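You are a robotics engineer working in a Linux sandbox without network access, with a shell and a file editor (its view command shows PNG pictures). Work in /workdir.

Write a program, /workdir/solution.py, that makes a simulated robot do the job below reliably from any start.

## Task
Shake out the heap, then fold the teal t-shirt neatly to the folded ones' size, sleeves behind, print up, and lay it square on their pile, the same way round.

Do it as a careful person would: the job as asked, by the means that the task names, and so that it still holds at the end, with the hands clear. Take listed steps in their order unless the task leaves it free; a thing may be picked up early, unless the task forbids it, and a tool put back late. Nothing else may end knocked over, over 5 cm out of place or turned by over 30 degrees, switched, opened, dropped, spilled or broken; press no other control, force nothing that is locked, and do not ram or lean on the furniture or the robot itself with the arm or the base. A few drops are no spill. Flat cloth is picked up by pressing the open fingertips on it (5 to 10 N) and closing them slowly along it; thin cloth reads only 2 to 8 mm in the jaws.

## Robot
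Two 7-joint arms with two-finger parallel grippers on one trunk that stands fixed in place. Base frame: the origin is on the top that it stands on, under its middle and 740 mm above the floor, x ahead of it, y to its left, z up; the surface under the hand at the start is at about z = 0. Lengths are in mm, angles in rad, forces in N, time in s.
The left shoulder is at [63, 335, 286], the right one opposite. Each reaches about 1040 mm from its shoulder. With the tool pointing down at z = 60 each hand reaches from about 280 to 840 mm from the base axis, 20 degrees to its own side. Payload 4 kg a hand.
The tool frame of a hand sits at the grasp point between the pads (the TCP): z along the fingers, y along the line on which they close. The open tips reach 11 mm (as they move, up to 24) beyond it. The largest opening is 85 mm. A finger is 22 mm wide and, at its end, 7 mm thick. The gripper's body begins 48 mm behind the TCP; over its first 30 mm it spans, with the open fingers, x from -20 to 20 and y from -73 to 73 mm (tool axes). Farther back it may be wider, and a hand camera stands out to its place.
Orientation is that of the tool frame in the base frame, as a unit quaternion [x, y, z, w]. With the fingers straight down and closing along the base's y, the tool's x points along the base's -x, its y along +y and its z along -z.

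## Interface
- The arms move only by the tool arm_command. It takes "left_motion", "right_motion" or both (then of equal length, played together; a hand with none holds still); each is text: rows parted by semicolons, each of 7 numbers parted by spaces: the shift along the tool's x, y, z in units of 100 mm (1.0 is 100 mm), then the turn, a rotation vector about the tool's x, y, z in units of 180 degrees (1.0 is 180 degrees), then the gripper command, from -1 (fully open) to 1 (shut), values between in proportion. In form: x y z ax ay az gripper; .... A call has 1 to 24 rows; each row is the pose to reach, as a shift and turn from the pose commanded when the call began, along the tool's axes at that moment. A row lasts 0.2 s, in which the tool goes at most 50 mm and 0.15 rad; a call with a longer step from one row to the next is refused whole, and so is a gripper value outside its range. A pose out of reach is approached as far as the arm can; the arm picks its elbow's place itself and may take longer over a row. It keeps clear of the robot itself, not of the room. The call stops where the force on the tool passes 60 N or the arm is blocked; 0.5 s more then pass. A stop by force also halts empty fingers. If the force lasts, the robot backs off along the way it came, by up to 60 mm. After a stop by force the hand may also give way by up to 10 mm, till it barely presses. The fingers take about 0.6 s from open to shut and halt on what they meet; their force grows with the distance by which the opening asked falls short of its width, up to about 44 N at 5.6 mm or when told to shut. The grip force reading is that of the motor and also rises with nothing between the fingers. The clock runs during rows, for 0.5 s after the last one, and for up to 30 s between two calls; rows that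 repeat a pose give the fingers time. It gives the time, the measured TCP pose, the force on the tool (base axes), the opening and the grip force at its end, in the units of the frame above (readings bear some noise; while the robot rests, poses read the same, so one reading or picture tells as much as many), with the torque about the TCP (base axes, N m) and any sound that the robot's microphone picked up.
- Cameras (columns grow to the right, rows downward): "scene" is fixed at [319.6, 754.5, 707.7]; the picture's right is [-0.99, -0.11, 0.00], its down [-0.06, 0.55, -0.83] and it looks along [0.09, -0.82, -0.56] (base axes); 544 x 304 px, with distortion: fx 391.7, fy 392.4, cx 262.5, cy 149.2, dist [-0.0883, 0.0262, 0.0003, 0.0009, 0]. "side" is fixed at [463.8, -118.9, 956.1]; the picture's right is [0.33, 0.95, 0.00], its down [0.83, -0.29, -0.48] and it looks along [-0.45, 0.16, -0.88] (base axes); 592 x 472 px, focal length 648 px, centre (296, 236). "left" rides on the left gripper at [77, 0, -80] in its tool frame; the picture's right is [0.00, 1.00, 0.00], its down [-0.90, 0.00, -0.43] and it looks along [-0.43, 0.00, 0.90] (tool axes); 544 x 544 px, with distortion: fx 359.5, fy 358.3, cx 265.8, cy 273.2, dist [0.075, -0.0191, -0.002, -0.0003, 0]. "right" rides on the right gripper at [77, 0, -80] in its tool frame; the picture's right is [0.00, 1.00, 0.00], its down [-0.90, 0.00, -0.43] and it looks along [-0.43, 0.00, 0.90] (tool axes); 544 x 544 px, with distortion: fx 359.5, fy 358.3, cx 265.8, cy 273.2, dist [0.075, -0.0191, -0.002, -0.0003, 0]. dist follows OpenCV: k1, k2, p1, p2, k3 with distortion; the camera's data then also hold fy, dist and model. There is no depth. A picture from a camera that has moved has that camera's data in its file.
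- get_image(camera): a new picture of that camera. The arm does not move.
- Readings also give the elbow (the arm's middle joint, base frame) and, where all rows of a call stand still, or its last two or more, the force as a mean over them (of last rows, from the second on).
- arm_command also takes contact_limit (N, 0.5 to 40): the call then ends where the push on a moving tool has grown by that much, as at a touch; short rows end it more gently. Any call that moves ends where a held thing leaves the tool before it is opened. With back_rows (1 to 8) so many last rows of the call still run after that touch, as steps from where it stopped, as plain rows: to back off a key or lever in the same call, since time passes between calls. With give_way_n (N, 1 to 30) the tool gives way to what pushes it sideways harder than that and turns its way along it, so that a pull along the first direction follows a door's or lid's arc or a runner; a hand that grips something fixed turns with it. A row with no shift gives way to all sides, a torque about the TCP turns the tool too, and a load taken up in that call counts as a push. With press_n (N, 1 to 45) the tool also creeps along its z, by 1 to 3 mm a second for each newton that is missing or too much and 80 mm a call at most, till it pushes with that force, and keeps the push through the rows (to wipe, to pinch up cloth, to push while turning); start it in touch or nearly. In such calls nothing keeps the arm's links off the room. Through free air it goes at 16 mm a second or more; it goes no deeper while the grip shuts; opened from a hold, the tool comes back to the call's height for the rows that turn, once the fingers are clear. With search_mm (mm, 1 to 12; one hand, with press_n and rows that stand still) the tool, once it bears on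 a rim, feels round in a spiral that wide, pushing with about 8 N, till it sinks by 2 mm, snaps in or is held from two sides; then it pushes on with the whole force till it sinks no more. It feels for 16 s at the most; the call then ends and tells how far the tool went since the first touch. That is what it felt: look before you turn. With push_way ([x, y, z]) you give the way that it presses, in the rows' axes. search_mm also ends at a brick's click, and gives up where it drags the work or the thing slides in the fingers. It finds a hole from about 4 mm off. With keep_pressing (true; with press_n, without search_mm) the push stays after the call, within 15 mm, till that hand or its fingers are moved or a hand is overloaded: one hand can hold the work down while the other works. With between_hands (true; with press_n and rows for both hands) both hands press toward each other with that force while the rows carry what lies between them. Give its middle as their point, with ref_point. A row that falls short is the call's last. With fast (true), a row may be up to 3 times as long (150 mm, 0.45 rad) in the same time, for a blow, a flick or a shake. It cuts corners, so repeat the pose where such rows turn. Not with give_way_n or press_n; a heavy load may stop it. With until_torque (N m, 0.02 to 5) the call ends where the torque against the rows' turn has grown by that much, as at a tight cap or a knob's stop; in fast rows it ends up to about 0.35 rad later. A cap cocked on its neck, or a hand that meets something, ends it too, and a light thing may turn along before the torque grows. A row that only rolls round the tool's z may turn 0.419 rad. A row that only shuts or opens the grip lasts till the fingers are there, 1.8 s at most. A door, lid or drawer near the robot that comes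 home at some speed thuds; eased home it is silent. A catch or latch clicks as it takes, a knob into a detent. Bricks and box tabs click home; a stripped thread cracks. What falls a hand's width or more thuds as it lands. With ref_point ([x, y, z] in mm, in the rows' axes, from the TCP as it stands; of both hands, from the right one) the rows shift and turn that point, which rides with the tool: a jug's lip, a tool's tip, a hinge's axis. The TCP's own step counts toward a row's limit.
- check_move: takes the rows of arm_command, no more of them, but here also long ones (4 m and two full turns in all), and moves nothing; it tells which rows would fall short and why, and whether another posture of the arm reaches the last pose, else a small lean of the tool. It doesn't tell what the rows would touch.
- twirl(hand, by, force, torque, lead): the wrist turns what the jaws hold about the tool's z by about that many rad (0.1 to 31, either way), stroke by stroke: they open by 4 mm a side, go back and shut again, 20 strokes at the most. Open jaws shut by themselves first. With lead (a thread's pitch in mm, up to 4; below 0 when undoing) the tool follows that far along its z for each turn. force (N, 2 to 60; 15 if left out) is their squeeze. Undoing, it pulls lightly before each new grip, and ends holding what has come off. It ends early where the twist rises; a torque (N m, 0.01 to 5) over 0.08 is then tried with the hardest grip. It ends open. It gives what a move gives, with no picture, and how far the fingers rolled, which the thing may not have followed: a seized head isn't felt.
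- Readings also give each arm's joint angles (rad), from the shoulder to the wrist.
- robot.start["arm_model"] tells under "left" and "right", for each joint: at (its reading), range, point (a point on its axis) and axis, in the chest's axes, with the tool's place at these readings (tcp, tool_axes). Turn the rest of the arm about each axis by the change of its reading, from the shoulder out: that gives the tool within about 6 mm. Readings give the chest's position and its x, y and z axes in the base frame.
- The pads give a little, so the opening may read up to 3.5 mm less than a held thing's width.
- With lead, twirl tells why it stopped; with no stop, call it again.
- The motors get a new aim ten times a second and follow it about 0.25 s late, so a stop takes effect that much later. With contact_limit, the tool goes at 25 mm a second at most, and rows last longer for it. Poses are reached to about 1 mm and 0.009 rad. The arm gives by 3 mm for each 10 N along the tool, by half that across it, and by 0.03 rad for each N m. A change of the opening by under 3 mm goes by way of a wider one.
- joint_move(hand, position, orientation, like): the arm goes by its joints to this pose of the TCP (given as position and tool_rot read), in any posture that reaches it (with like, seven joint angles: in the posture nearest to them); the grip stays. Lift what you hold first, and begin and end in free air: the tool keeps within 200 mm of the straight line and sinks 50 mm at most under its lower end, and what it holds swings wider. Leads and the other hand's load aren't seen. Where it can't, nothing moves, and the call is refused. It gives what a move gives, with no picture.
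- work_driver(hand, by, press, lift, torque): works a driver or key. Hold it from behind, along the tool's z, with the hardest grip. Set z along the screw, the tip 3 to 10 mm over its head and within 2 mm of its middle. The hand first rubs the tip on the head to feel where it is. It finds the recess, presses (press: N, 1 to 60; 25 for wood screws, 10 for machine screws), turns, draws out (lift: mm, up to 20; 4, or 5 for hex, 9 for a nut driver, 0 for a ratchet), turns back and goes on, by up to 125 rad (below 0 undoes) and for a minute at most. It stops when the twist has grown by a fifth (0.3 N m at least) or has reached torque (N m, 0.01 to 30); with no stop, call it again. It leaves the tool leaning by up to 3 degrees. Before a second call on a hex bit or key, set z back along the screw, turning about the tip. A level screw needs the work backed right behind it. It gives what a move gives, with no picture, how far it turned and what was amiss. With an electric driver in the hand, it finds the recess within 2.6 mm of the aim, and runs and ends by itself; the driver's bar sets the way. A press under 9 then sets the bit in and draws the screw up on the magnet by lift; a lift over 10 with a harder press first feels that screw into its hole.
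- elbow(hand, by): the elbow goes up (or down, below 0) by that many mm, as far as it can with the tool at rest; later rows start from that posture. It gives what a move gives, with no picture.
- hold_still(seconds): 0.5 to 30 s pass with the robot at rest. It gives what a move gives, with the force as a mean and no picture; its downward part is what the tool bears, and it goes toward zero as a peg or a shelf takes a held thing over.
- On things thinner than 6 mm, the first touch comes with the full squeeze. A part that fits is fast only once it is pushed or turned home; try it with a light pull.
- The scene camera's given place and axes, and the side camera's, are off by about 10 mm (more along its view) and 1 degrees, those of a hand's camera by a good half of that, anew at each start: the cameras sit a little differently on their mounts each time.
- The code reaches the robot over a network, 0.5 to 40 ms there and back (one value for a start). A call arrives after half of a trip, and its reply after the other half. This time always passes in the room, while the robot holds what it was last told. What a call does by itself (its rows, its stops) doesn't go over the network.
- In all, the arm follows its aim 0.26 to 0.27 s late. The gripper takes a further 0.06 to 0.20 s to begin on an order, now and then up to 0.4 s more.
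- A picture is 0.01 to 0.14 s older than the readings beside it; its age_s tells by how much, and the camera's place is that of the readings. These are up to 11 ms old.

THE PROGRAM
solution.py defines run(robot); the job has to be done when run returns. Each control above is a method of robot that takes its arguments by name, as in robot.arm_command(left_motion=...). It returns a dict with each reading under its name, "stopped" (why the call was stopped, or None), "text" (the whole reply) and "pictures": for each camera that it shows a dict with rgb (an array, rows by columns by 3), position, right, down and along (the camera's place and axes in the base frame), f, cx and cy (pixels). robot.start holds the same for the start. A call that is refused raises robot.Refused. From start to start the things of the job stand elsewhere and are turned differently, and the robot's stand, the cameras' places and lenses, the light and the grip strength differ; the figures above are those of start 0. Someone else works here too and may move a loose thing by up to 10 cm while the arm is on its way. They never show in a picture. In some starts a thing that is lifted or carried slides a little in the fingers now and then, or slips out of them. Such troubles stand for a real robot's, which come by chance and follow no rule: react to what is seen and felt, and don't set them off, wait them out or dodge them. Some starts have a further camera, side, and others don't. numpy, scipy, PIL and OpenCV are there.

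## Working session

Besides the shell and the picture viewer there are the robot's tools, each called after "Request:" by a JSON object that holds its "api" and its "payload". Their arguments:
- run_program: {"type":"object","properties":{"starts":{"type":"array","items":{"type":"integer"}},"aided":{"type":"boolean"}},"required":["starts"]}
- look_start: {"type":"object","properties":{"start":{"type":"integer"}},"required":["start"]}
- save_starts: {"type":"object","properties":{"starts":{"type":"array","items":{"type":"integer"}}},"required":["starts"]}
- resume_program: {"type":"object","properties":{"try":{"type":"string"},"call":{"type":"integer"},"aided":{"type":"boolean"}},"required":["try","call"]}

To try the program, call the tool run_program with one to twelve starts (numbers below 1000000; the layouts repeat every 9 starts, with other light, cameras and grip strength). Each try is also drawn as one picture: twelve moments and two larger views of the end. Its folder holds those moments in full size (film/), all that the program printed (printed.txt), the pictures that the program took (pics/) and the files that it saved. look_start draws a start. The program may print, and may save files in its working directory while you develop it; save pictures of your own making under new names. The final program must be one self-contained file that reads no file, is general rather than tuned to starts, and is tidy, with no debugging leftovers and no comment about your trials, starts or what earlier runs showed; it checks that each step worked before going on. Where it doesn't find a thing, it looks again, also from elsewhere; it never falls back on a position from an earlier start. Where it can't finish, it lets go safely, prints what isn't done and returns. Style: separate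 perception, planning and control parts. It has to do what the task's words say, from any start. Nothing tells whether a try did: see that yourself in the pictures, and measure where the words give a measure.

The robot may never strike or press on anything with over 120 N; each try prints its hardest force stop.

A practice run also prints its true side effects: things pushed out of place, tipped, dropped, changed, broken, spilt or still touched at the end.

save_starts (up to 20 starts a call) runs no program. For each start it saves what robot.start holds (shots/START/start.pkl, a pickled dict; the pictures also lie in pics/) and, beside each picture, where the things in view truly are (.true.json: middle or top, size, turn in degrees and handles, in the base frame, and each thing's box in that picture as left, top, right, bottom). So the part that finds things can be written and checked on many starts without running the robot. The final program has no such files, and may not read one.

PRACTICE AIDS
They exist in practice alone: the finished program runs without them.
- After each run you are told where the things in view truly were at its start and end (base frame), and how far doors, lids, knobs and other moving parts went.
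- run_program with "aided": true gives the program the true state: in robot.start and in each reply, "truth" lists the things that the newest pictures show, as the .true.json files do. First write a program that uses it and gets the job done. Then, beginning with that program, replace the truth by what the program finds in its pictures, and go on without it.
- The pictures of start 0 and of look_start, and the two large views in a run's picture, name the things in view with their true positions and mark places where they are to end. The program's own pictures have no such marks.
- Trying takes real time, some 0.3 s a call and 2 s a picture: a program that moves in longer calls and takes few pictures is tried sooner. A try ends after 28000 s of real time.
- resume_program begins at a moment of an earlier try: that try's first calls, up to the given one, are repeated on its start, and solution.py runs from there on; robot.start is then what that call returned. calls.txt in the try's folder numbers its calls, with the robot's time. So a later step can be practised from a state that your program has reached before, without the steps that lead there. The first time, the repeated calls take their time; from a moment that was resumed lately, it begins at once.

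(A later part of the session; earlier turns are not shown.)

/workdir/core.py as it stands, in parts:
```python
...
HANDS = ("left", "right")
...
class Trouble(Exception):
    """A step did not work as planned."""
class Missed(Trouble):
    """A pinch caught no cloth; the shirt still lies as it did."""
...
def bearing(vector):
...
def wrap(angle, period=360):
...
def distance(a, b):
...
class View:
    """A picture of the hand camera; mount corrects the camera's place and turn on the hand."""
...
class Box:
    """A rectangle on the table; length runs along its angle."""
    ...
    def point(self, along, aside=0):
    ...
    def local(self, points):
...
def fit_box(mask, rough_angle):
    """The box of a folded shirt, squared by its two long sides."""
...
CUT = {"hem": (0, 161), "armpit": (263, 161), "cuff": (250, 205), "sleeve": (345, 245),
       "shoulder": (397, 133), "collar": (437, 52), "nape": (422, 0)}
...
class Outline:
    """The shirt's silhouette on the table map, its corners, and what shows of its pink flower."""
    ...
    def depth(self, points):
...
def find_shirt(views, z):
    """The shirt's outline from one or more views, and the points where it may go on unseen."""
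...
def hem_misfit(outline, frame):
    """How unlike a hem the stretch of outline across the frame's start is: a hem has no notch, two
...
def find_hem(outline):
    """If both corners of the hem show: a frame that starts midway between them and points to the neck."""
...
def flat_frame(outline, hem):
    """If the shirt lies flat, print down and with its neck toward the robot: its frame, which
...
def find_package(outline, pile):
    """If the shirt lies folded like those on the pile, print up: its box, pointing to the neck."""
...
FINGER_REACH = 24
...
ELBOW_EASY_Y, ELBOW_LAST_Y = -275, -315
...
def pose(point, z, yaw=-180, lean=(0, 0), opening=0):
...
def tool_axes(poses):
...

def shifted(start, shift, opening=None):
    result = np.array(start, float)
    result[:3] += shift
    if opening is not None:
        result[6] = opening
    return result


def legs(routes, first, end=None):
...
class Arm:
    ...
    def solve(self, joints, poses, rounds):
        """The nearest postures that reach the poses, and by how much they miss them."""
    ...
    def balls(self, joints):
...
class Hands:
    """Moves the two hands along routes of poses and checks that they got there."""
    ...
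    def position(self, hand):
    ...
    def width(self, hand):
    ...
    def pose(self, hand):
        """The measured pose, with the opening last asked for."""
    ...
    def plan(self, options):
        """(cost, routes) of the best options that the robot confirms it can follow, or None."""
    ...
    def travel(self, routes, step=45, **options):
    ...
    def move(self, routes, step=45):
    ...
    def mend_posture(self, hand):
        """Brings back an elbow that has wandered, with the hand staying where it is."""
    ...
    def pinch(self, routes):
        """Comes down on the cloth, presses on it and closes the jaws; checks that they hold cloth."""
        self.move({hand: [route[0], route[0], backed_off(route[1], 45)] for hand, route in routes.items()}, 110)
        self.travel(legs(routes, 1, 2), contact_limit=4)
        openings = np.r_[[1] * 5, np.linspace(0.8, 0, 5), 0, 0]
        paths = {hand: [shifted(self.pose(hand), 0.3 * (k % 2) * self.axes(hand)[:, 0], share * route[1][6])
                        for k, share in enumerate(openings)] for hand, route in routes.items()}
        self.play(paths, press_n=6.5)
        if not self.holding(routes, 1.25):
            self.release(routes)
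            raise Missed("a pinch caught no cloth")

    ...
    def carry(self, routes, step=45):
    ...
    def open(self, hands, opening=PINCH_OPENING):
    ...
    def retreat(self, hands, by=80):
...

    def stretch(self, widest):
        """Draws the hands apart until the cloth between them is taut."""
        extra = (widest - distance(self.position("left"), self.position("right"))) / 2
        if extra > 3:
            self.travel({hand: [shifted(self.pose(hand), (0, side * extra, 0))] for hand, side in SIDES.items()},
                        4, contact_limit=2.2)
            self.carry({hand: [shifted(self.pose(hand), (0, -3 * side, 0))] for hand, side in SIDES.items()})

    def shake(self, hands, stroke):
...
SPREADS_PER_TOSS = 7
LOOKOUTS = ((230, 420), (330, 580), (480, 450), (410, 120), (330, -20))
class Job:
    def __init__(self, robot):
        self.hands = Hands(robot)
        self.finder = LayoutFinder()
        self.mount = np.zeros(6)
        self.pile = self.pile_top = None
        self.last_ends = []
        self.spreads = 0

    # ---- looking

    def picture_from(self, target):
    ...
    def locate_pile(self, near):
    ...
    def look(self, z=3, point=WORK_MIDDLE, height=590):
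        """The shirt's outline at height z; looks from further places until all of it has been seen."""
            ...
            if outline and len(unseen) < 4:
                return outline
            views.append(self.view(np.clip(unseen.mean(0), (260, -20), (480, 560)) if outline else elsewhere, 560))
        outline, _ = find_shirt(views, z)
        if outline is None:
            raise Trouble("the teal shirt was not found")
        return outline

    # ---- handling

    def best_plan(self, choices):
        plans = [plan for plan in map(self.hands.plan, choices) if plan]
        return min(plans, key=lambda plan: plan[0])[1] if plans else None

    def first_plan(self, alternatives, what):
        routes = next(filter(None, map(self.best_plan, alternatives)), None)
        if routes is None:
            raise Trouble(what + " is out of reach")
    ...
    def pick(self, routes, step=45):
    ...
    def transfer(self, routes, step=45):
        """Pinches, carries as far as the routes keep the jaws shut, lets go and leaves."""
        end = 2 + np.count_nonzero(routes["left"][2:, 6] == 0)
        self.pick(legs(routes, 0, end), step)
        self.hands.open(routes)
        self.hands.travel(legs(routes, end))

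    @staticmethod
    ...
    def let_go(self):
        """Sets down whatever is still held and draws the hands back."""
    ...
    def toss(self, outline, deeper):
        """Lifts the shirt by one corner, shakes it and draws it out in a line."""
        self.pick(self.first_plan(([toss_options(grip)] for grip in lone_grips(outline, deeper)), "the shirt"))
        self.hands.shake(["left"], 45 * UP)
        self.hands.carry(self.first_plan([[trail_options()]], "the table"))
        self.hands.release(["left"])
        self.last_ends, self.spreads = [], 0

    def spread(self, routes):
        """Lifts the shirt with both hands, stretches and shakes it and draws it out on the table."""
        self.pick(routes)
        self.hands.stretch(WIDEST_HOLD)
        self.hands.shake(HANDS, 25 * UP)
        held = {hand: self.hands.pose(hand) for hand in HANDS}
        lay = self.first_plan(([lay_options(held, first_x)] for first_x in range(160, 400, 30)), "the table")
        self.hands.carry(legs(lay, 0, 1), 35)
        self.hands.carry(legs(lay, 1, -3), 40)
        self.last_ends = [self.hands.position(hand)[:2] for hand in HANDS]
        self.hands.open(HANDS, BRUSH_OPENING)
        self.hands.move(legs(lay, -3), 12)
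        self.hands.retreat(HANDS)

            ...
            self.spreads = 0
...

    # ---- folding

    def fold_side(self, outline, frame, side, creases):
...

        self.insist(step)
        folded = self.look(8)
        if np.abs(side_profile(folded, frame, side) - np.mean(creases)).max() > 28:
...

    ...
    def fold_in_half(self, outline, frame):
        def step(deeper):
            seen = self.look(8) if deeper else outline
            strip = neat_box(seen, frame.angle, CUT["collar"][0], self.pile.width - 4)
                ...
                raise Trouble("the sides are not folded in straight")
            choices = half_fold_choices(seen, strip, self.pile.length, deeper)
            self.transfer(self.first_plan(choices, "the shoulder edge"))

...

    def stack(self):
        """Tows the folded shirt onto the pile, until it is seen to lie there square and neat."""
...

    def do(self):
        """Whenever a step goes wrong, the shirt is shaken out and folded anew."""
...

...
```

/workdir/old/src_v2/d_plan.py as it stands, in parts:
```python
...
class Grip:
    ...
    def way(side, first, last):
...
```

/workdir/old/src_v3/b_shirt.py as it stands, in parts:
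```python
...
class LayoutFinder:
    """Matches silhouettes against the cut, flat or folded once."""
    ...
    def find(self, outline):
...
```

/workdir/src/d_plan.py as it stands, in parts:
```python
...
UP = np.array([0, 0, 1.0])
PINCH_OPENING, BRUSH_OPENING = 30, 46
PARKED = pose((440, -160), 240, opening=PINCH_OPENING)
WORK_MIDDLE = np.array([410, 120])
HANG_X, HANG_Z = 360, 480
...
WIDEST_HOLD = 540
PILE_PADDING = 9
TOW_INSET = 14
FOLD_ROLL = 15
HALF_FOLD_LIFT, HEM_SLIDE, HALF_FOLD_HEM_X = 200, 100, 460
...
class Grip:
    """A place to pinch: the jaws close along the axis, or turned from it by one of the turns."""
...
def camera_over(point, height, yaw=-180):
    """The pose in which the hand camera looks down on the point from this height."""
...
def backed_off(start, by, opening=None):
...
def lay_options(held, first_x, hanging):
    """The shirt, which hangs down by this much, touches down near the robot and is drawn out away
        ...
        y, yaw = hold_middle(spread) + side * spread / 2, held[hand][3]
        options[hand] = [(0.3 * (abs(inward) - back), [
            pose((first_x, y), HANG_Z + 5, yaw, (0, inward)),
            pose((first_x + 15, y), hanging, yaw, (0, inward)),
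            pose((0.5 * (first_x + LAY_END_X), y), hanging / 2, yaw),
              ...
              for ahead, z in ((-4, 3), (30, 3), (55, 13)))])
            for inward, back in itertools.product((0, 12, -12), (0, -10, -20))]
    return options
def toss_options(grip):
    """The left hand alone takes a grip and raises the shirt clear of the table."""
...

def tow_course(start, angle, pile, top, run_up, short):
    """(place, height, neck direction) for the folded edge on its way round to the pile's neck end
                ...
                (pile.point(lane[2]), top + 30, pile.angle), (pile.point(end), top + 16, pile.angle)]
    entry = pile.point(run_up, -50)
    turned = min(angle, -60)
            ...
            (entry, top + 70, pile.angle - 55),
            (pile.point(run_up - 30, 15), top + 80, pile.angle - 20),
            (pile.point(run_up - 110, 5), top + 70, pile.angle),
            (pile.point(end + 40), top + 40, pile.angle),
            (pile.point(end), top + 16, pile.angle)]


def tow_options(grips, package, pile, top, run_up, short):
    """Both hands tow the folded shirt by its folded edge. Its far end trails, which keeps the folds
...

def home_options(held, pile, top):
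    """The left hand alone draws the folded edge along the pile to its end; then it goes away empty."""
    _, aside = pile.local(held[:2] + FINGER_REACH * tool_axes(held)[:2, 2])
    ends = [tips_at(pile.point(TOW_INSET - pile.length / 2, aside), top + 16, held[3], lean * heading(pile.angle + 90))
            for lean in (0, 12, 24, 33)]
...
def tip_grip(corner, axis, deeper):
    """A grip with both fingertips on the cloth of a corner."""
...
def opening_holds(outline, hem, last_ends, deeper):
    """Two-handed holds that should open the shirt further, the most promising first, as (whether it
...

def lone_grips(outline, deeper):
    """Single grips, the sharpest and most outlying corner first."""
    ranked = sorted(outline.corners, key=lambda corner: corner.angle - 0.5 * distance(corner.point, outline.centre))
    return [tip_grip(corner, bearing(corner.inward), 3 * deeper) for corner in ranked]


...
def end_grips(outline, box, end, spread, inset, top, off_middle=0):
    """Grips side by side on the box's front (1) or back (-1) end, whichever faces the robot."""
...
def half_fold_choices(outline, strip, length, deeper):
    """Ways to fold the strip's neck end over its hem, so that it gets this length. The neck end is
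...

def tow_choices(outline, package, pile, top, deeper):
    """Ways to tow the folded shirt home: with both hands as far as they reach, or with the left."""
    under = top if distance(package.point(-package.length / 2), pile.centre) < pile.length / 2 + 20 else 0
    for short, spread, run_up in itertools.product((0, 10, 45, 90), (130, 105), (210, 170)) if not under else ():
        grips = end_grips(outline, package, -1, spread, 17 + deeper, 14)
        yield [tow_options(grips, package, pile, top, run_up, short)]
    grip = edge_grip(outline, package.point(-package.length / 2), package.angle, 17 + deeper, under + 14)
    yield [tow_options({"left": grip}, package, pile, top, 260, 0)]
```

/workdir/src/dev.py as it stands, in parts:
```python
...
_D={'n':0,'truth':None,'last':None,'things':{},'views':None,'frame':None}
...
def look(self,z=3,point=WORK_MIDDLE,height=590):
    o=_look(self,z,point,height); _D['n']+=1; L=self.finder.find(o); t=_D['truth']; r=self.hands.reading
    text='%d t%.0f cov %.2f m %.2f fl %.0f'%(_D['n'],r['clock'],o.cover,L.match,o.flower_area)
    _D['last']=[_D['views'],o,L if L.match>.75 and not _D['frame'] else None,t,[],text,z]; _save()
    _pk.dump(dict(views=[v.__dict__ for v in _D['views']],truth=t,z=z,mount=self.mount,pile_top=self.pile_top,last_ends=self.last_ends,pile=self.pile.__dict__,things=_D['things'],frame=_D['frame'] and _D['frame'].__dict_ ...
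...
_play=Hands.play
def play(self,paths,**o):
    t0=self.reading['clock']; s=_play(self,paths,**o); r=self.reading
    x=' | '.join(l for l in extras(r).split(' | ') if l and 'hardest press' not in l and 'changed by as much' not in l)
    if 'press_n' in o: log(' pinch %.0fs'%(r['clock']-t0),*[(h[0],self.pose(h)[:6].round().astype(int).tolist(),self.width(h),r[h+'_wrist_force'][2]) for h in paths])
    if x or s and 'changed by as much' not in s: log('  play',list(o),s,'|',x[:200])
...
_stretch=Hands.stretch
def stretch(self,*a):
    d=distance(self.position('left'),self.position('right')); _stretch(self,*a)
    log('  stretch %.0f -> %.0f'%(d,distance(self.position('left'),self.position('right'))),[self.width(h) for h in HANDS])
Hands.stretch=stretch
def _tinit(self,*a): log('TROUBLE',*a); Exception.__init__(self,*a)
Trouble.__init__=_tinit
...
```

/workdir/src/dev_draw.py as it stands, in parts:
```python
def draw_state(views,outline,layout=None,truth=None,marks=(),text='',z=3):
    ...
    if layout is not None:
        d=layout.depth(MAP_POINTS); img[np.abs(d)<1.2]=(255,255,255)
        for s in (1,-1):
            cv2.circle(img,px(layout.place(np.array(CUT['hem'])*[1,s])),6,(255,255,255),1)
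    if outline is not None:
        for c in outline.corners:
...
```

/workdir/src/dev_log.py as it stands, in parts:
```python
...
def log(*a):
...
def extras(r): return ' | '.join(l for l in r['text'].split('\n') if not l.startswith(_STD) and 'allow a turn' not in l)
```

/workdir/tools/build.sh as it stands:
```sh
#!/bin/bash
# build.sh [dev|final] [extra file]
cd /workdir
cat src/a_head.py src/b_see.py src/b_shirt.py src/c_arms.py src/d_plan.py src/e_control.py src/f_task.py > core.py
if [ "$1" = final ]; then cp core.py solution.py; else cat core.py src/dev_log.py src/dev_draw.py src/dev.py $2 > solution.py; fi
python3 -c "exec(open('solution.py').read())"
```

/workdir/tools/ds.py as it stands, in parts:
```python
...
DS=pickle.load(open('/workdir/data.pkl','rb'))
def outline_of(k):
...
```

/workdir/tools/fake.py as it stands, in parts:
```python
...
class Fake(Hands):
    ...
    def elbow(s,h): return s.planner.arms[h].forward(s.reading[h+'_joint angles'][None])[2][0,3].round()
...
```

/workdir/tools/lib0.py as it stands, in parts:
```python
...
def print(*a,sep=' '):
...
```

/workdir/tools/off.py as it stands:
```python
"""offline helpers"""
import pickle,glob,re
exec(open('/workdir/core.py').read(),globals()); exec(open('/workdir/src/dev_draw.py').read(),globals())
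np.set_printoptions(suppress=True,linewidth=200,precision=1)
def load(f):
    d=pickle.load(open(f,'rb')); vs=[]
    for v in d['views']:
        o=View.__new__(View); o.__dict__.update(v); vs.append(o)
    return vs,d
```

```bash
cd /workdir && python3 - <<'E'
p='src/d_plan.py'; s=open(p).read()
a=s.index('def tow_choices(')
s=s[:a]+'''def tow_choices(outline, package, pile, top, deeper):
    """Ways to tow the folded shirt, first those that the right hand can follow all the way. The more
    is left for the left hand alone, the nearer to the middle it takes hold."""
    under = top if over_pile(package.point(-package.length / 2), pile) else 0
    for short, spread in ((0, 130), (15, 130), (30, 110), (45, 105), (60, 105), (80, 105), (100, 130)):
        grips = end_grips(outline, package, -1, spread, 17 + deeper, under + 14, spread / 2 - 65)
        yield [tow_options(grips, package, pile, top, short)]
'''
s=s.replace('def tow_course(start, angle, pile, top, run_up, short):','def tow_course(start, angle, pile, top, short):')
s=s.replace('def tow_options(grips, package, pile, top, run_up, short):','def tow_options(grips, package, pile, top, short):').replace('pile, top, run_up, short)','pile, top, short)')
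s=s.replace('''    entry = pile.point(run_up, -50)''','''    entry = pile.point(RUN_UP, -50)''').replace('run_up - 30','RUN_UP - 30').replace('run_up - 110','RUN_UP - 110')
s=s.replace('TOW_INSET = 14\n','TOW_INSET, RUN_UP = 14, 190\n')
s=s.replace('''            (pile.point(end + 40), top + 40, pile.angle),
            (pile.point(end), top + 16, pile.angle)]''','''            (pile.point(end + 40, -0.1 * short), top + 40, pile.angle),
            (pile.point(end, -0.1 * short), top + 16, pile.angle)]''')
s=s.replace('''def home_options(held, pile, top):
    """The left hand alone draws the folded edge along the pile to its end; then it goes away empty."""
    _, aside = pile.local(held[:2] + FINGER_REACH * tool_axes(held)[:2, 2])
''','''def home_options(held, aside, pile, top):
    """The left hand, which holds the folded edge that far aside of its middle, draws it to the
    pile's end; then it goes away empty."""
''')
s=s.replace('''def lone_grips(outline, deeper):
    """Single grips, the sharpest and most outlying corner first."""
    ranked = sorted(outline.corners, key=lambda corner: corner.angle - 0.5 * distance(corner.point, outline.centre))
    return [tip_grip(corner, bearing(corner.inward), 3 * deeper) for corner in ranked]
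''','''def over_pile(point, pile):
    return (np.abs(pile.local(point)) < np.array([pile.length, pile.width]) / 2 + 20).all()


def lone_grips(outline, deeper, highest):
    """Single grips: the sharpest and most outlying corner first, the middle of the cloth last."""
    ranked = sorted(outline.corners, key=lambda corner: corner.angle - 0.5 * distance(corner.point, outline.centre))
    middle = Grip(outline.points[outline.depth(outline.points).argmax()], 0, highest, (0, 45, -45, 90))
    return [*(tip_grip(corner, bearing(corner.inward), 3 * deeper) for corner in ranked), middle]
''')
s=s.replace('for inward, back in itertools.product((0, 12, -12), (0, -10, -20))]','for inward, back in itertools.product((0, 12, 22, -12), (0, -10, -20))]')
open(p,'w').write(s)

p='src/e_control.py'; s=open(p).read()
s=s.replace('''        self.move({hand: [route[0], route[0], backed_off(route[1], 45)] for hand, route in routes.items()}, 110)
''','''        if self.travel({hand: [route[0], route[0], backed_off(route[1], 45)] for hand, route in routes.items()}, 110):
            raise Missed("a hand did not get to the cloth")
''')
s=s.replace('''    def stretch(self, widest):''','''    def leave(self, routes):
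        self.open(routes)
        self.travel(routes)

    def stretch(self, widest):''')
open(p,'w').write(s)

p='src/f_task.py'; s=open(p).read()
s=s.replace("        self.finder = LayoutFinder()\n","").replace("        self.spreads = 0\n\n    # ---- looking","        self.spreads = 0\n        self.held_hem = False\n\n    # ---- looking")
s=s.replace('''        self.hands.open(routes)
        self.hands.travel(legs(routes, end))
''','''        self.hands.leave(legs(routes, end))
''')
s=s.replace('''        self.pick(self.first_plan(([toss_options(grip)] for grip in lone_grips(outline, deeper)), "the shirt"))
''','''        grips = lone_grips(outline, deeper, self.pile_top + 50)
        self.pick(self.first_plan(([toss_options(grip)] for grip in grips), "the shirt"))
''')
a=s.index('    def spread(self, routes):'); b=s.index('    # ---- folding')
s=s[:a]+'''    def spread(self, routes, on_hem):
        """Lifts the shirt with both hands, stretches and shakes it and draws it out on the table."""
        self.pick(routes)
        if self.hands.reading["right_elbow"][1] < ELBOW_LAST_Y:
            self.hands.mend_posture("right")
        self.hands.stretch(WIDEST_HOLD)
        self.hands.shake(HANDS, 25 * UP)
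        held = {hand: self.hands.pose(hand) for hand in HANDS}
        nearest, hanging = (160, CUT["collar"][0]) if on_hem else (190, 320)
        lay = self.first_plan(([lay_options(held, x, hanging)] for x in range(nearest, 400, 30)), "the table")
        self.hands.carry(legs(lay, 0, 1), 35)
        self.hands.carry(legs(lay, 1, -3), 40)
        may_repeat = on_hem and not self.held_hem
        self.last_ends = [] if may_repeat else [self.hands.position(hand)[:2] for hand in HANDS]
        self.held_hem = on_hem
        self.hands.open(HANDS, BRUSH_OPENING)
        self.hands.move(legs(lay, -3), 12)
        self.hands.retreat(HANDS)

    def shake_out(self, deeper):
        """Gives the shirt's outline and frame if it lies ready for folding; otherwise works on it once."""
        outline = self.look()
        if over_pile(outline.centre, self.pile):
            outline = self.look_at_pile()
        outline.corners = [corner for corner in outline.corners if not over_pile(corner.point, self.pile)]
        hem = find_hem(outline)
        frame = flat_frame(outline, hem)
        if frame:
            self.spreads = 0
            return outline, frame
        self.spreads += not deeper
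        if outline.span > 320 and self.spreads <= SPREADS_PER_TOSS:
            for on_hem, ways in opening_holds(outline, hem, self.last_ends, deeper):
                routes = self.best_plan(map(lift_options, ways))
                if routes:
                    return self.spread(routes, on_hem)
        return self.toss(outline, deeper)

'''+s[b:]
s=s.replace('''    # ---- handling
''','''    def look_at_pile(self):
        return self.look(self.pile_top + PILE_PADDING + 18, self.pile.point(60), 500)

    # ---- handling
''')
s=s.replace("folded = self.look(8)","folded = self.look(7)").replace("seen = self.look(8) if","seen = self.look(7) if").replace("half_fold_choices(seen, strip, self.pile.length, deeper)","half_fold_choices(seen, strip, self.pile.length + 4, deeper)")
a=s.index('    def stack(self):'); b=s.index('    def do(self):')
s=s[:a]+'''    # ---- stacking

    def tow(self, outline, package, deeper):
        pile, top = self.pile, self.pile_top + PILE_PADDING
        routes = self.first_plan(tow_choices(outline, package, pile, top, deeper), "the pile")
        _, aside = package.local(fingertips(routes["left"][1])[:2])
        self.pick(legs(routes, 0, -2), 25)
        self.hands.leave({"right": routes["right"][-2:]})
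        home = self.first_plan([[home_options(self.hands.pose("left"), aside, pile, top)]], "the pile's end")
        self.hands.carry(legs(home, 0, 1), 12)
        self.hands.leave(legs(home, 1))

    def stack(self):
        """Tows the folded shirt onto the pile, until it is seen to lie there square and neat."""
        self.locate_pile(self.pile.centre)
        outline = self.look(15)
        for deeper in (0, 4, 9, 9, 9):
            package = find_package(outline, self.pile)
            if package is None:
                raise Trouble("the shirt is not folded neatly")
            short, aside = self.pile.local(package.centre)
            if np.hypot(short, aside) < 22 and abs(wrap(package.angle - self.pile.angle)) < 9:
                return
            if short < 40 and abs(aside) < 100:
                break
            try:
                self.tow(outline, package, deeper)
            except Trouble:
                self.let_go()
            arrived = distance(self.hands.position("left")[:2], self.pile.centre) < 220
            outline = self.look_at_pile() if arrived else self.look(15)
        raise Trouble("the shirt does not lie square on the pile")

'''+s[b:]
open(p,'w').write(s)

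p='src/c_arms.py'; s=open(p).read()
s=s.replace('''def shifted(start''','''def fingertips(at):
    return at[:3] + FINGER_REACH * tool_axes(at)[:, 2]


def shifted(start''')
open(p,'w').write(s)

p='src/dev.py'; s=open(p).read()
s=s.replace("L=self.finder.find(o); t=","L=find_hem(o) if not _D['frame'] or z==3 else None; t=")
s=s.replace("text='%d t%.0f cov %.2f m %.2f fl %.0f'%(_D['n'],r['clock'],o.cover,L.match,o.flower_area)","text='%d t%.0f cov %.2f %s fl %.0f'%(_D['n'],r['clock'],o.cover,'hem %.0f'%hem_misfit(o,L) if L else '',o.flower_area)")
s=s.replace("L if L.match>.75 and not _D['frame'] else None","L")
s=s.replace("self.width(h),r[h+'_wrist_force'][2]) for h in paths])","self.width(h),r[h+'_grip_force']) for h in paths])")
s=s.replace("    t0=self.reading['clock']; s=_play(self,paths,**o); r=self.reading\n","    r0=self.reading; t0=r0['clock']; s=_play(self,paths,**o); r=self.reading\n    _pk.dump(dict(paths=paths,o=o,stop=s,t=(t0,r['clock']),q=[{h:x[h+'_joint angles'] for h in HANDS} for x in (r0,r)]),open('plays.pkl','ab'))\n")
s=s.replace("d=distance(self.position('left'),self.position('right')); _stretch(self,*a)","d=distance(self.position('left'),self.position('right')); log('  hang',[(self.width(h),self.reading[h+'_grip_force']) for h in HANDS]); _stretch(self,*a)")
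s=s.replace("def _tinit(","""_can=Hands.can_follow
def can(self,routes):
    cm=self.robot.check_move
    class R:
        Refused=self.robot.Refused
        def check_move(_,**k):
            try: r=cm(**k)
            except R.Refused as e: log('  CHECK refused',e); raise
            if 'fall short' in r['text']: log('  CHECK',extras(r)[:330])
            return r
    rb=self.robot; self.robot=R()
    try: return _can(self,routes)
    finally: self.robot=rb
Hands.can_follow=can
_spread=Job.spread
def spread(self,routes,on_hem): log(' SPREAD','hem' if on_hem else ''); return _spread(self,routes,on_hem)
Job.spread=spread
def _tinit(""")
s=s.replace("CAP=520","CAP=420")
open(p,'w').write(s)
p='src/dev_draw.py'; s=open(p).read()
a=s.index("        d=layout.depth"); b=s.index("    if outline is not None")
s=s[:a]+"        cv2.line(img,px(layout.point(0,layout.width/2)),px(layout.point(0,-layout.width/2)),(255,255,255),1)\n"+s[b:]
open(p,'w').write(s)
E
tools/build.sh dev && python3 -m pyflakes core.py 2>&1 | head; cat tools/ds.py; sed -n 1,30p tools/data.py
```

```text
python3.13: No module named pyflakes
exec(open('/workdir/tools/off.py').read(),globals())
DS=pickle.load(open('/workdir/data.pkl','rb'))
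def outline_of(k):
    u=lambda b:np.unpackbits(b)[:420*600].reshape(420,600)>0
    return Outline(u(DS[k]['m']),u(DS[k]['p']))
def hems(k): return np.array(DS[k]['truth']['own_corners'])[:2,:2]
def hem_error(k,pts):
    h=hems(k); return min(max(distance(pts[0],h[0]),distance(pts[1],h[1])),max(distance(pts[0],h[1]),distance(pts[1],h[0])))
def show(keys,marks={},cols=9,w=210,out='/workdir/view/a.png'):
    ims=[]
    for k in keys:
        vs,d=load('/workdir/runs/'+k+'.pkl'); m,t=marks.get(k,([],''))
        im=draw_state(vs,outline_of(k),None,d['truth'],m,'')[10:320,40:430]
        im=cv2.resize(im,(w,w*310//390),interpolation=cv2.INTER_AREA)
        cv2.putText(im,k.replace('_start',':').replace('/s','#')+' '+t,(2,im.shape[0]-4),0,.38,(255,255,255),1); ims.append(im)
    ims+=[ims[0]*0]*(-len(ims)%cols)
    cv2.imwrite(out,np.vstack([np.hstack(ims[i:i+cols]) for i in range(0,len(ims),cols)])[...,::-1])
"""builds /workdir/data.pkl: masks + truth of all shake-out looks"""
exec(open('/workdir/tools/off.py').read(),globals())
import os
old=pickle.load(open('/workdir/data.pkl','rb')) if os.path.exists('/workdir/data.pkl') else {}
for f in sorted(glob.glob('/workdir/runs/0*/s[0-9][0-9].pkl')):
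    key=f.split('runs/')[1][:-4]
    if key in old or key[:3] in ('010','012','013','014','015','016','017','018','019','020','021','022','023','024','025','026'): continue
    vs,d=load(f)
    if d.get('z',3)!=3 or not d.get('truth'): continue
    keep={}
    O=Outline.__init__
    def spy(s,m,p): keep['m']=np.packbits(m); keep['p']=np.packbits(p); O(s,m,p)
    Outline.__init__=spy
    o,_=find_shirt(vs,3); Outline.__init__=O
    if o is None: continue
    old[key]=dict(keep,truth=d['truth'],last_ends=d.get('last_ends',[]))
pickle.dump(old,open('/workdir/data.pkl','wb')); print(len(old))
```

```bash
cd /workdir && cat > /tmp/t8.py <<'E'
exec(open('/workdir/tools/ds.py').read()); exec(open('/workdir/tools/fake.py').read())
import sys,collections
class F(Fake):
    def take_posture(s,h,t):
        Fake.take_posture(s,h,t); s.reading[h+'_elbow']=s.elbow(h); return True
    def play(s,paths,**k):
        if 'contact_limit' in k and len(paths['left'])>12: return
        for h,p in paths.items():
            q=s.reading[h+'_joint angles'][None]
            for x in p:
                q,_=s.planner.arms[h].solve(q,np.array(x)[None],3); s.reading[h+'_joint angles']=q[0]
                if h=='right': s.worst=min(s.worst,s.elbow(h)[1])
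            s.aim[h]=np.array(p[-1]); s.reading[h+'_elbow']=s.elbow(h)
def job():
    j=Job.__new__(Job); j.hands=F(); j.hands.worst=0; j.last_ends=[]; j.spreads=0; j.held_hem=False; j.pile=Box(np.array([150.,530]),17,216,175); j.pile_top=34; return j
keys=[k for k in DS if k.startswith('027')][int(sys.argv[1])::6]
for k in keys:
    j=job(); j.last_ends=DS[k]['last_ends']; o=outline_of(k); j.look=lambda *a:o; t=time.process_time(); what=[]
    sp=j.spread; j.spread=lambda r,h:(what.append('hem' if h else 'spread'),sp(r,h))[1]
    try: r=j.shake_out(0)
    except Trouble as e: r=e
    print(k,'FLAT' if isinstance(r,tuple) else r,what,'%.1fs'%(time.process_time()-t),j.hands.worst,flush=True)
if sys.argv[1]=='0':
  for pile in [Box(np.array(p[:2],float),p[2],216,175) for p in [(171,535,21),(114,512,15),(125,531,22)]]:
    vs,d=load('/workdir/runs/027_start27/s08.pkl'); o,_=find_shirt(vs,15); m=np.roll(o.mask,-55,0); o=Outline(m,m&False); pk=fit_box(m,0)
    j=job(); j.pile=pile; op=j.hands.open; j.hands.open=lambda h,*a:(print('open',[(x,j.hands.pose(x).round().tolist()) for x in h]),op(h,*a)); t=time.process_time(); j.tow(o,pk,0); print(pk,time.process_time()-t)
E
export OMP_NUM_THREADS=1 OPENBLAS_NUM_THREADS=1; time (python3 /tmp/t8.py 0 > /tmp/a0 2>&1 & python3 /tmp/t8.py 3 > /tmp/a1 2>&1; wait); cat /tmp/a0 /tmp/a1
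```

```text
027_start18/s01 None [] 0.3s 0
027_start18/s07 None ['spread'] 0.5s -327.0
027_start19/s04 None ['spread'] 0.8s -250.0
027_start19/s13 None [] 0.3s 0
027_start20/s03 None ['spread'] 0.7s -293.0
027_start20/s12 None [] 0.3s 0
027_start21/s02 None ['spread'] 1.0s -321.0
027_start21/s13 None ['spread'] 1.0s -315.0
027_start22/s03 None ['spread'] 2.0s -273.0
027_start22/s09 None ['spread'] 0.6s -299.0
027_start23/s02 None ['spread'] 1.0s -322.0
027_start23/s08 None ['hem'] 0.4s -303.0
027_start23/s14 FLAT [] 0.0s 0
027_start24/s06 None ['hem'] 0.4s -303.0
027_start25/s01 None [] 0.2s 0
027_start25/s07 None ['hem'] 0.4s -302.0
027_start25/s13 None ['spread'] 1.0s -283.0
027_start26/s05 None ['spread'] 0.6s -286.0
027_start26/s11 None ['spread'] 0.7s -324.0
027_start27/s03 None ['spread'] 0.7s -292.0
027_start28/s04 None ['spread'] 0.7s -318.0
027_start28/s12 FLAT [] 0.0s 0
027_start29/s09 None [] 0.3s 0
027_start29/s15 None ['spread'] 0.7s -310.0
open [('right', [122.0, 432.0, 75.0, -69.0, 42.0, -24.0, 0.0])]
open [('left', [60.0, 562.0, 83.0, -69.0, 0.0, 0.0, 0.0])]
Box(centre=array([345.8, 125.8]), angle=np.float64(1.3345821136242868), length=np.float64(200.64194663531737), width=np.float64(171.00519486180548)) 1.4486126510000013
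open [('right', [115.0, 426.0, 75.0, -75.0, 42.0, -24.0, 0.0])]
open [('left', [12.0, 531.0, 82.0, -75.0, -3.0, 12.0, 0.0])]
Box(centre=array([345.8, 125.8]), angle=np.float64(1.3345821136242868), length=np.float64(200.64194663531737), width=np.float64(171.00519486180548)) 6.146550222999998
open [('right', [100.0, 439.0, 81.0, -68.0, 22.0, -12.0, 0.0])]
open [('left', [19.0, 542.0, 82.0, -68.0, -4.0, 11.0, 0.0])]
Box(centre=array([345.8, 125.8]), angle=np.float64(1.3345821136242868), length=np.float64(200.64194663531737), width=np.float64(171.00519486180548)) 4.025899695
027_start18/s04 None [] 0.2s 0
027_start19/s01 None [] 0.2s 0
027_start19/s07 FLAT [] 0.0s 0
027_start19/s16 None ['spread'] 0.6s -249.0
027_start20/s06 None ['hem'] 0.4s -296.0
027_start20/s15 None ['spread'] 0.8s -331.0
027_start21/s05 FLAT [] 0.0s 0
027_start21/s16 None ['spread'] 0.6s -311.0
027_start22/s06 None [] 0.2s 0
027_start22/s12 None ['hem'] 0.4s -295.0
027_start23/s05 None ['spread'] 0.7s -294.0
027_start23/s11 None ['spread'] 0.7s -282.0
027_start24/s03 None ['spread'] 0.7s -294.0
027_start24/s09 None ['hem'] 0.4s -287.0
027_start25/s04 None ['hem'] 0.4s -308.0
027_start25/s10 None ['spread'] 1.0s -320.0
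027_start26/s02 None ['spread'] 1.0s -322.0
027_start26/s08 None [] 0.2s 0
027_start26/s14 None ['hem'] 0.6s -277.0
027_start28/s01 None [] 0.3s 0
027_start28/s07 FLAT [] 0.0s 0
027_start29/s03 None ['spread'] 0.7s -271.0
027_start29/s12 None ['spread'] 0.6s -315.0
real	0m28.437s
user	0m39.365s
sys	0m1.059s
```

```bash
cd /workdir && grep -H "ELBOW" runs/027*/log.txt | cut -c10-200; grep -h -A12 -i "side effect" runs/027*/printed.txt | head -20; cat > /tmp/t9.py <<'E'
src=open('/tmp/t8.py').read().split("keys=")[0]; exec(src)
keys=[k for k in DS if k.startswith('027')][::6]
for k in keys:
    j=job(); j.last_ends=DS[k]['last_ends']; o=outline_of(k); j.look=lambda *a:o; tr=[]
    pl=j.hands.play
    def play(p,**kk):
        j.hands.worst=0; pl(p,**kk)
        if 'right' in p: tr.append((int(j.hands.worst),j.hands.aim['right'][:6].round().astype(int).tolist()))
    j.hands.play=play
    try: r=j.shake_out(0)
    except Trouble as e: r=e
    if tr and min(tr)[0]<-295: print(k,[t[0] for t in tr],*[t[1] for t in tr if t[0]<-295])
E
python3 /tmp/t9.py
```

```text
start18/log.txt:2958   ELBOW [217.0, -337.5, 676.5] [440.9, -159.7, 240.5, -180.0, 0.0, 0.2, 30.0]
start19/log.txt:1170   ELBOW [223.2, -351.2, 674.1] [436.2, -158.4, 234.6, -180.2, -0.2, -0.2, 30.0]
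start20/log.txt: 957   ELBOW [226.7, -354.3, 673.8] [438.8, -159.0, 239.8, -180.1, -0.2, 0.3, 30.0]
start20/log.txt:3255   ELBOW [104.9, -389.9, 699.5] [225.0, -69.5, 480.9, -273.0, -0.8, -7.8, 0.0]
start20/log.txt:3351   ELBOW [104.9, -389.9, 699.5] [225.5, -70.4, 481.6, -273.0, -0.9, -7.7, 30.0]
start21/log.txt: 914   ELBOW [222.5, -348.3, 674.8] [436.1, -157.8, 234.4, -180.2, -0.3, 0.0, 30.0]
start22/log.txt:2491   ELBOW [224.2, -351.0, 672.9] [438.8, -155.3, 240.9, -180.1, 0.2, 0.1, 30.0]
start23/log.txt:1584   ELBOW [163.6, -356.1, 694.4] [360.4, -134.2, 477.0, -89.0, 0.1, 0.4, 0.0]
start23/log.txt:1595   ELBOW [165.2, -359.7, 694.6] [360.1, -130.9, 476.8, -89.0, 0.2, 0.5, 0.0]
start23/log.txt:1639   ELBOW [161.5, -355.9, 691.1] [359.3, -131.3, 476.8, -89.0, 0.1, 0.4, 0.0]
start23/log.txt:1674   ELBOW [164.5, -355.2, 690.0] [360.1, -131.9, 478.8, -89.0, 0.1, 0.4, 30.0]
start23/log.txt:2233   ELBOW [224.8, -356.5, 670.5] [440.2, -160.6, 239.3, -179.7, -0.1, -0.1, 30.0]
start23/log.txt:3830   ELBOW [222.0, -349.1, 675.1] [440.4, -160.6, 239.9, -180.1, -0.3, 0.0, 30.0]
start24/log.txt:1019   ELBOW [222.4, -351.5, 672.4] [441.7, -161.2, 236.7, -180.3, -0.0, -0.3, 30.0]
start24/log.txt:1277   ELBOW [224.7, -357.2, 672.7] [439.8, -159.1, 239.1, -180.2, -0.5, -0.1, 30.0]
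start24/log.txt:1711   ELBOW [226.2, -356.1, 670.5] [441.1, -161.2, 237.9, -179.8, 0.3, 0.2, 30.0]
start24/log.txt:3702   ELBOW [217.9, -345.1, 675.5] [439.8, -161.9, 240.3, -180.3, 0.2, -0.2, 30.0]
start26/log.txt:1051   ELBOW [220.8, -351.3, 674.2] [438.4, -160.3, 240.5, -179.8, -0.3, -0.0, 30.0]
start26/log.txt:2314   ELBOW [215.8, -337.0, 676.3] [438.1, -161.0, 238.5, -180.2, 0.1, 0.5, 30.0]
start27/log.txt: 928   ELBOW [224.5, -347.8, 672.1] [440.6, -158.3, 243.3, -179.8, 0.3, 0.1, 30.0]
start28/log.txt:2657   ELBOW [224.7, -348.3, 673.6] [441.0, -159.5, 239.7, -179.7, -0.0, 0.2, 30.0]
start28/log.txt:2905   ELBOW [232.8, -357.6, 668.9] [444.3, -161.7, 237.5, -179.7, 0.5, 0.3, 30.0]
start29/log.txt: 995   ELBOW [224.6, -351.1, 672.0] [440.3, -160.3, 240.5, -180.2, 0.1, 0.5, 30.0]
start29/log.txt:3146   ELBOW [223.5, -354.9, 673.1] [440.6, -159.1, 240.4, -179.8, -0.5, 0.3, 30.0]
027_start18/s07 [-213, -122, -118, -207, -212, -316, -327, -88, -100, -112] [190, -42, 485, -270, 0, 0] [588, -42, 33, -270, 0, 0]
027_start21/s02 [-236, -149, -140, -271, -275, -315, -321, -186, -187, -196] [250, -65, 485, -91, 0, 0] [588, -65, 33, -91, 0, 0]
027_start21/s13 [-216, -58, -59, -222, -227, -304, -315, -93, -104, -116] [250, -65, 485, -269, 0, 0] [588, -65, 33, -269, 0, 0]
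027_start22/s09 [-214, -122, -119, -187, -194, -288, -299, -80, -93, -105] [588, -16, 33, -270, 0, 0]
027_start23/s02 [-236, -147, -138, -271, -275, -315, -322, -186, -188, -196] [250, -65, 485, -90, 0, 0] [588, -65, 33, -90, 0, 0]
027_start23/s08 [-238, -153, -143, -246, -234, -297, -303, -147, -149, -157] [160, -6, 485, -90, 0, 0] [588, -6, 33, -90, 0, 0]
027_start24/s06 [-240, -135, -135, -248, -233, -297, -303, -144, -147, -155] [160, -6, 485, -90, 0, 0] [588, -6, 33, -90, 0, 0]
027_start25/s07 [-209, 0, 0, -227, -234, -296, -302, -148, -150, -158] [160, -5, 485, -92, 0, 0] [588, -5, 33, -92, 0, 0]
027_start26/s11 [-218, -121, -117, -203, -209, -313, -324, -85, -97, -109] [190, -39, 485, -268, 0, 0] [588, -39, 33, -268, 0, 0]
027_start28/s04 [-227, -93, -93, -245, -251, -310, -318, -164, -165, -174] [190, -29, 485, -96, 0, 0] [588, -29, 33, -96, 0, 0]
027_start29/s15 [-221, -73, -73, -239, -245, -301, -310, -161, -162, -170] [190, -19, 485, -93, 0, 0] [588, -19, 33, -93, 0, 0]
```

```bash
cd /workdir && python3 - <<'E'
p='src/d_plan.py'; s=open(p).read()
s=s.replace('for inward, back in itertools.product((0, 12, 22, -12), (0, -10, -20))]','for inward, back in itertools.product({0, 12, -12 * side}, (0, -10, -20))]')
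s=s.replace('inward','inward')
s=s.replace('''        options[hand] = [(0.3 * (abs(inward) - back), [
            pose((first_x, y), HANG_Z + 5, yaw, (0, inward)),
            pose((first_x + 15, y), hanging, yaw, (0, inward)),''','''        options[hand] = [(0.3 * (abs(aside) - back), [
            pose((first_x, y), HANG_Z + 5, yaw, (0, aside)),
            pose((first_x + 15, y), hanging, yaw, (0, aside)),''').replace('for inward, back in itertools.product({0, 12, -12 * side}','for aside, back in itertools.product({0, 12, -12 * side}')
s=s.replace('spread / 2 - 65)\n\n\ndef lift','spread / 2 - 45)\n\n\ndef lift')
s=s.replace('PARKED = pose((440, -160), 240,','PARKED = pose((440, -105), 280,')
open(p,'w').write(s)
E
grep -n "spread / 2 - 45\|PARKED =" src/d_plan.py; tools/build.sh dev; export OMP_NUM_THREADS=1 OPENBLAS_NUM_THREADS=1; (python3 /tmp/t8.py 0 > /tmp/a0 2>&1 & python3 /tmp/t8.py 3 > /tmp/a1 2>&1; wait); cat /tmp/a0 /tmp/a1 | cut -c1-100 | awk '{printf "%s; ", $0}' | sed 's/027_start//g; s/None //g'; cat > /tmp/t10.py <<'E'
exec(open('/tmp/t8.py').read().split("keys=")[0])
j=job()
for p in (*[camera_over(p,560) for p in LOOKOUTS],camera_over((260,-20),560),camera_over(WORK_MIDDLE,590)): print(bool(j.hands.plan({'left':[(0,[p])]})),end=' ')
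print(j.hands.elbow('right'))
v=View(dict(right=tool_axes(camera_over(WORK_MIDDLE,590))@[0,1,0],down=tool_axes(camera_over(WORK_MIDDLE,590))@[-.9,0,-.43],along=tool_axes(camera_over(WORK_MIDDLE,590))@[-.43,0,.9],position=np.r_[WORK_MIDDLE,590],f=359,cx=266,cy=273,rgb=None))
b=j.hands.planner.arms['right'].balls(j.hands.reading['right_joint angles'][None])[0]
for c,r in zip(b,j.hands.planner.arms['right'].radii):
    if c[2]<540: k=590/(590-c[2]); print((WORK_MIDDLE+(c[:2]-WORK_MIDDLE+[0,r])*k).round(),end='')
E
python3 /tmp/t10.py
```

```text
5:PARKED = pose((440, -105), 280, opening=PINCH_OPENING)
58:    return max(WORK_MIDDLE[1], spread / 2 - 45)
18/s01 [] 0.2s 0; 18/s07 ['spread'] 0.5s -327.0; 19/s04 ['spread'] 0.6s -245.0; 19/s13 [] 0.2s 0; 20/s03 ['spread'] 0.5s -293.0; 20/s12 [] 0.2s 0; 21/s02 ['spread'] 0.8s -330.0; 21/s13 ['spread'] 0.8s -331.0; 22/s03 ['spread'] 1.7s -273.0; 22/s09 ['spread'] 0.5s -299.0; 23/s02 ['spread'] 0.8s -330.0; 23/s08 ['hem'] 0.3s -302.0; 23/s14 FLAT [] 0.0s 0; 24/s06 ['hem'] 0.4s -302.0; 25/s01 [] 0.2s 0; 25/s07 ['hem'] 0.3s -302.0; 25/s13 ['spread'] 1.0s -283.0; 26/s05 ['spread'] 0.5s -286.0; 26/s11 ['spread'] 0.6s -324.0; 27/s03 ['spread'] 0.7s -292.0; 28/s04 ['spread'] 0.6s -318.0; 28/s12 FLAT [] 0.0s 0; 29/s09 [] 0.2s 0; 29/s15 ['spread'] 0.5s -310.0; open [('right', [122.0, 432.0, 75.0, -69.0, 42.0, -24.0, 0.0])]; open [('left', [60.0, 562.0, 83.0, -69.0, 0.0, 0.0, 0.0])]; Box(centre=array([345.8, 125.8]), angle=np.float64(1.3345821136242868), length=np.float64(200.641946; open [('right', [115.0, 426.0, 75.0, -75.0, 42.0, -24.0, 0.0])]; open [('left', [12.0, 531.0, 82.0, -75.0, -3.0, 12.0, 0.0])]; Box(centre=array([345.8, 125.8]), angle=np.float64(1.3345821136242868), length=np.float64(200.641946; open [('right', [100.0, 439.0, 81.0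, -68.0, 22.0, -12.0, 0.0])]; open [('left', [19.0, 542.0, 82.0, -68.0, -4.0, 11.0, 0.0])]; Box(centre=array([345.8, 125.8]), angle=np.float64(1.3345821136242868), length=np.float64(200.641946; 18/s04 [] 0.2s 0; 19/s01 [] 0.2s 0; 19/s07 FLAT [] 0.0s 0; 19/s16 ['spread'] 0.5s -249.0; 20/s06 ['hem'] 0.3s -296.0; 20/s15 ['spread'] 0.7s -330.0; 21/s05 FLAT [] 0.0s 0; 21/s16 ['spread'] 0.5s -311.0; 22/s06 [] 0.2s 0; 22/s12 ['hem'] 0.3s -295.0; 23/s05 ['spread'] 0.9s -294.0; 23/s11 ['spread'] 0.8s -282.0; 24/s03 ['spread'] 0.7s -294.0; 24/s09 ['hem'] 0.4s -287.0; 25/s04 ['hem'] 0.3s -308.0; 25/s10 ['spread'] 0.7s -330.0; 26/s02 ['spread'] 0.8s -330.0; 26/s08 [] 0.2s 0; 26/s14 ['hem'] 0.5s -277.0; 28/s01 [] 0.2s 0; 28/s07 FLAT [] 0.0s 0; 29/s03 ['spread'] 0.7s -270.0; 29/s12 ['spread'] 0.5s -315.0; True True True True True True True [ 167. -231.  680.]
[  32. -321.][ -34. -398.][-128. -507.][-261. -666.][-404. -841.][ -655. -1148.][-1216. -1834.][ 469. -283.][ 482. -417.][ 482. -282.][ 506. -454.][ 557. -765.][  705. -1621.][ 702. -420.][ 812. -723.]
```

```bash
cd /workdir; cp -r src old/src_v4
```

```text
(no output)
```

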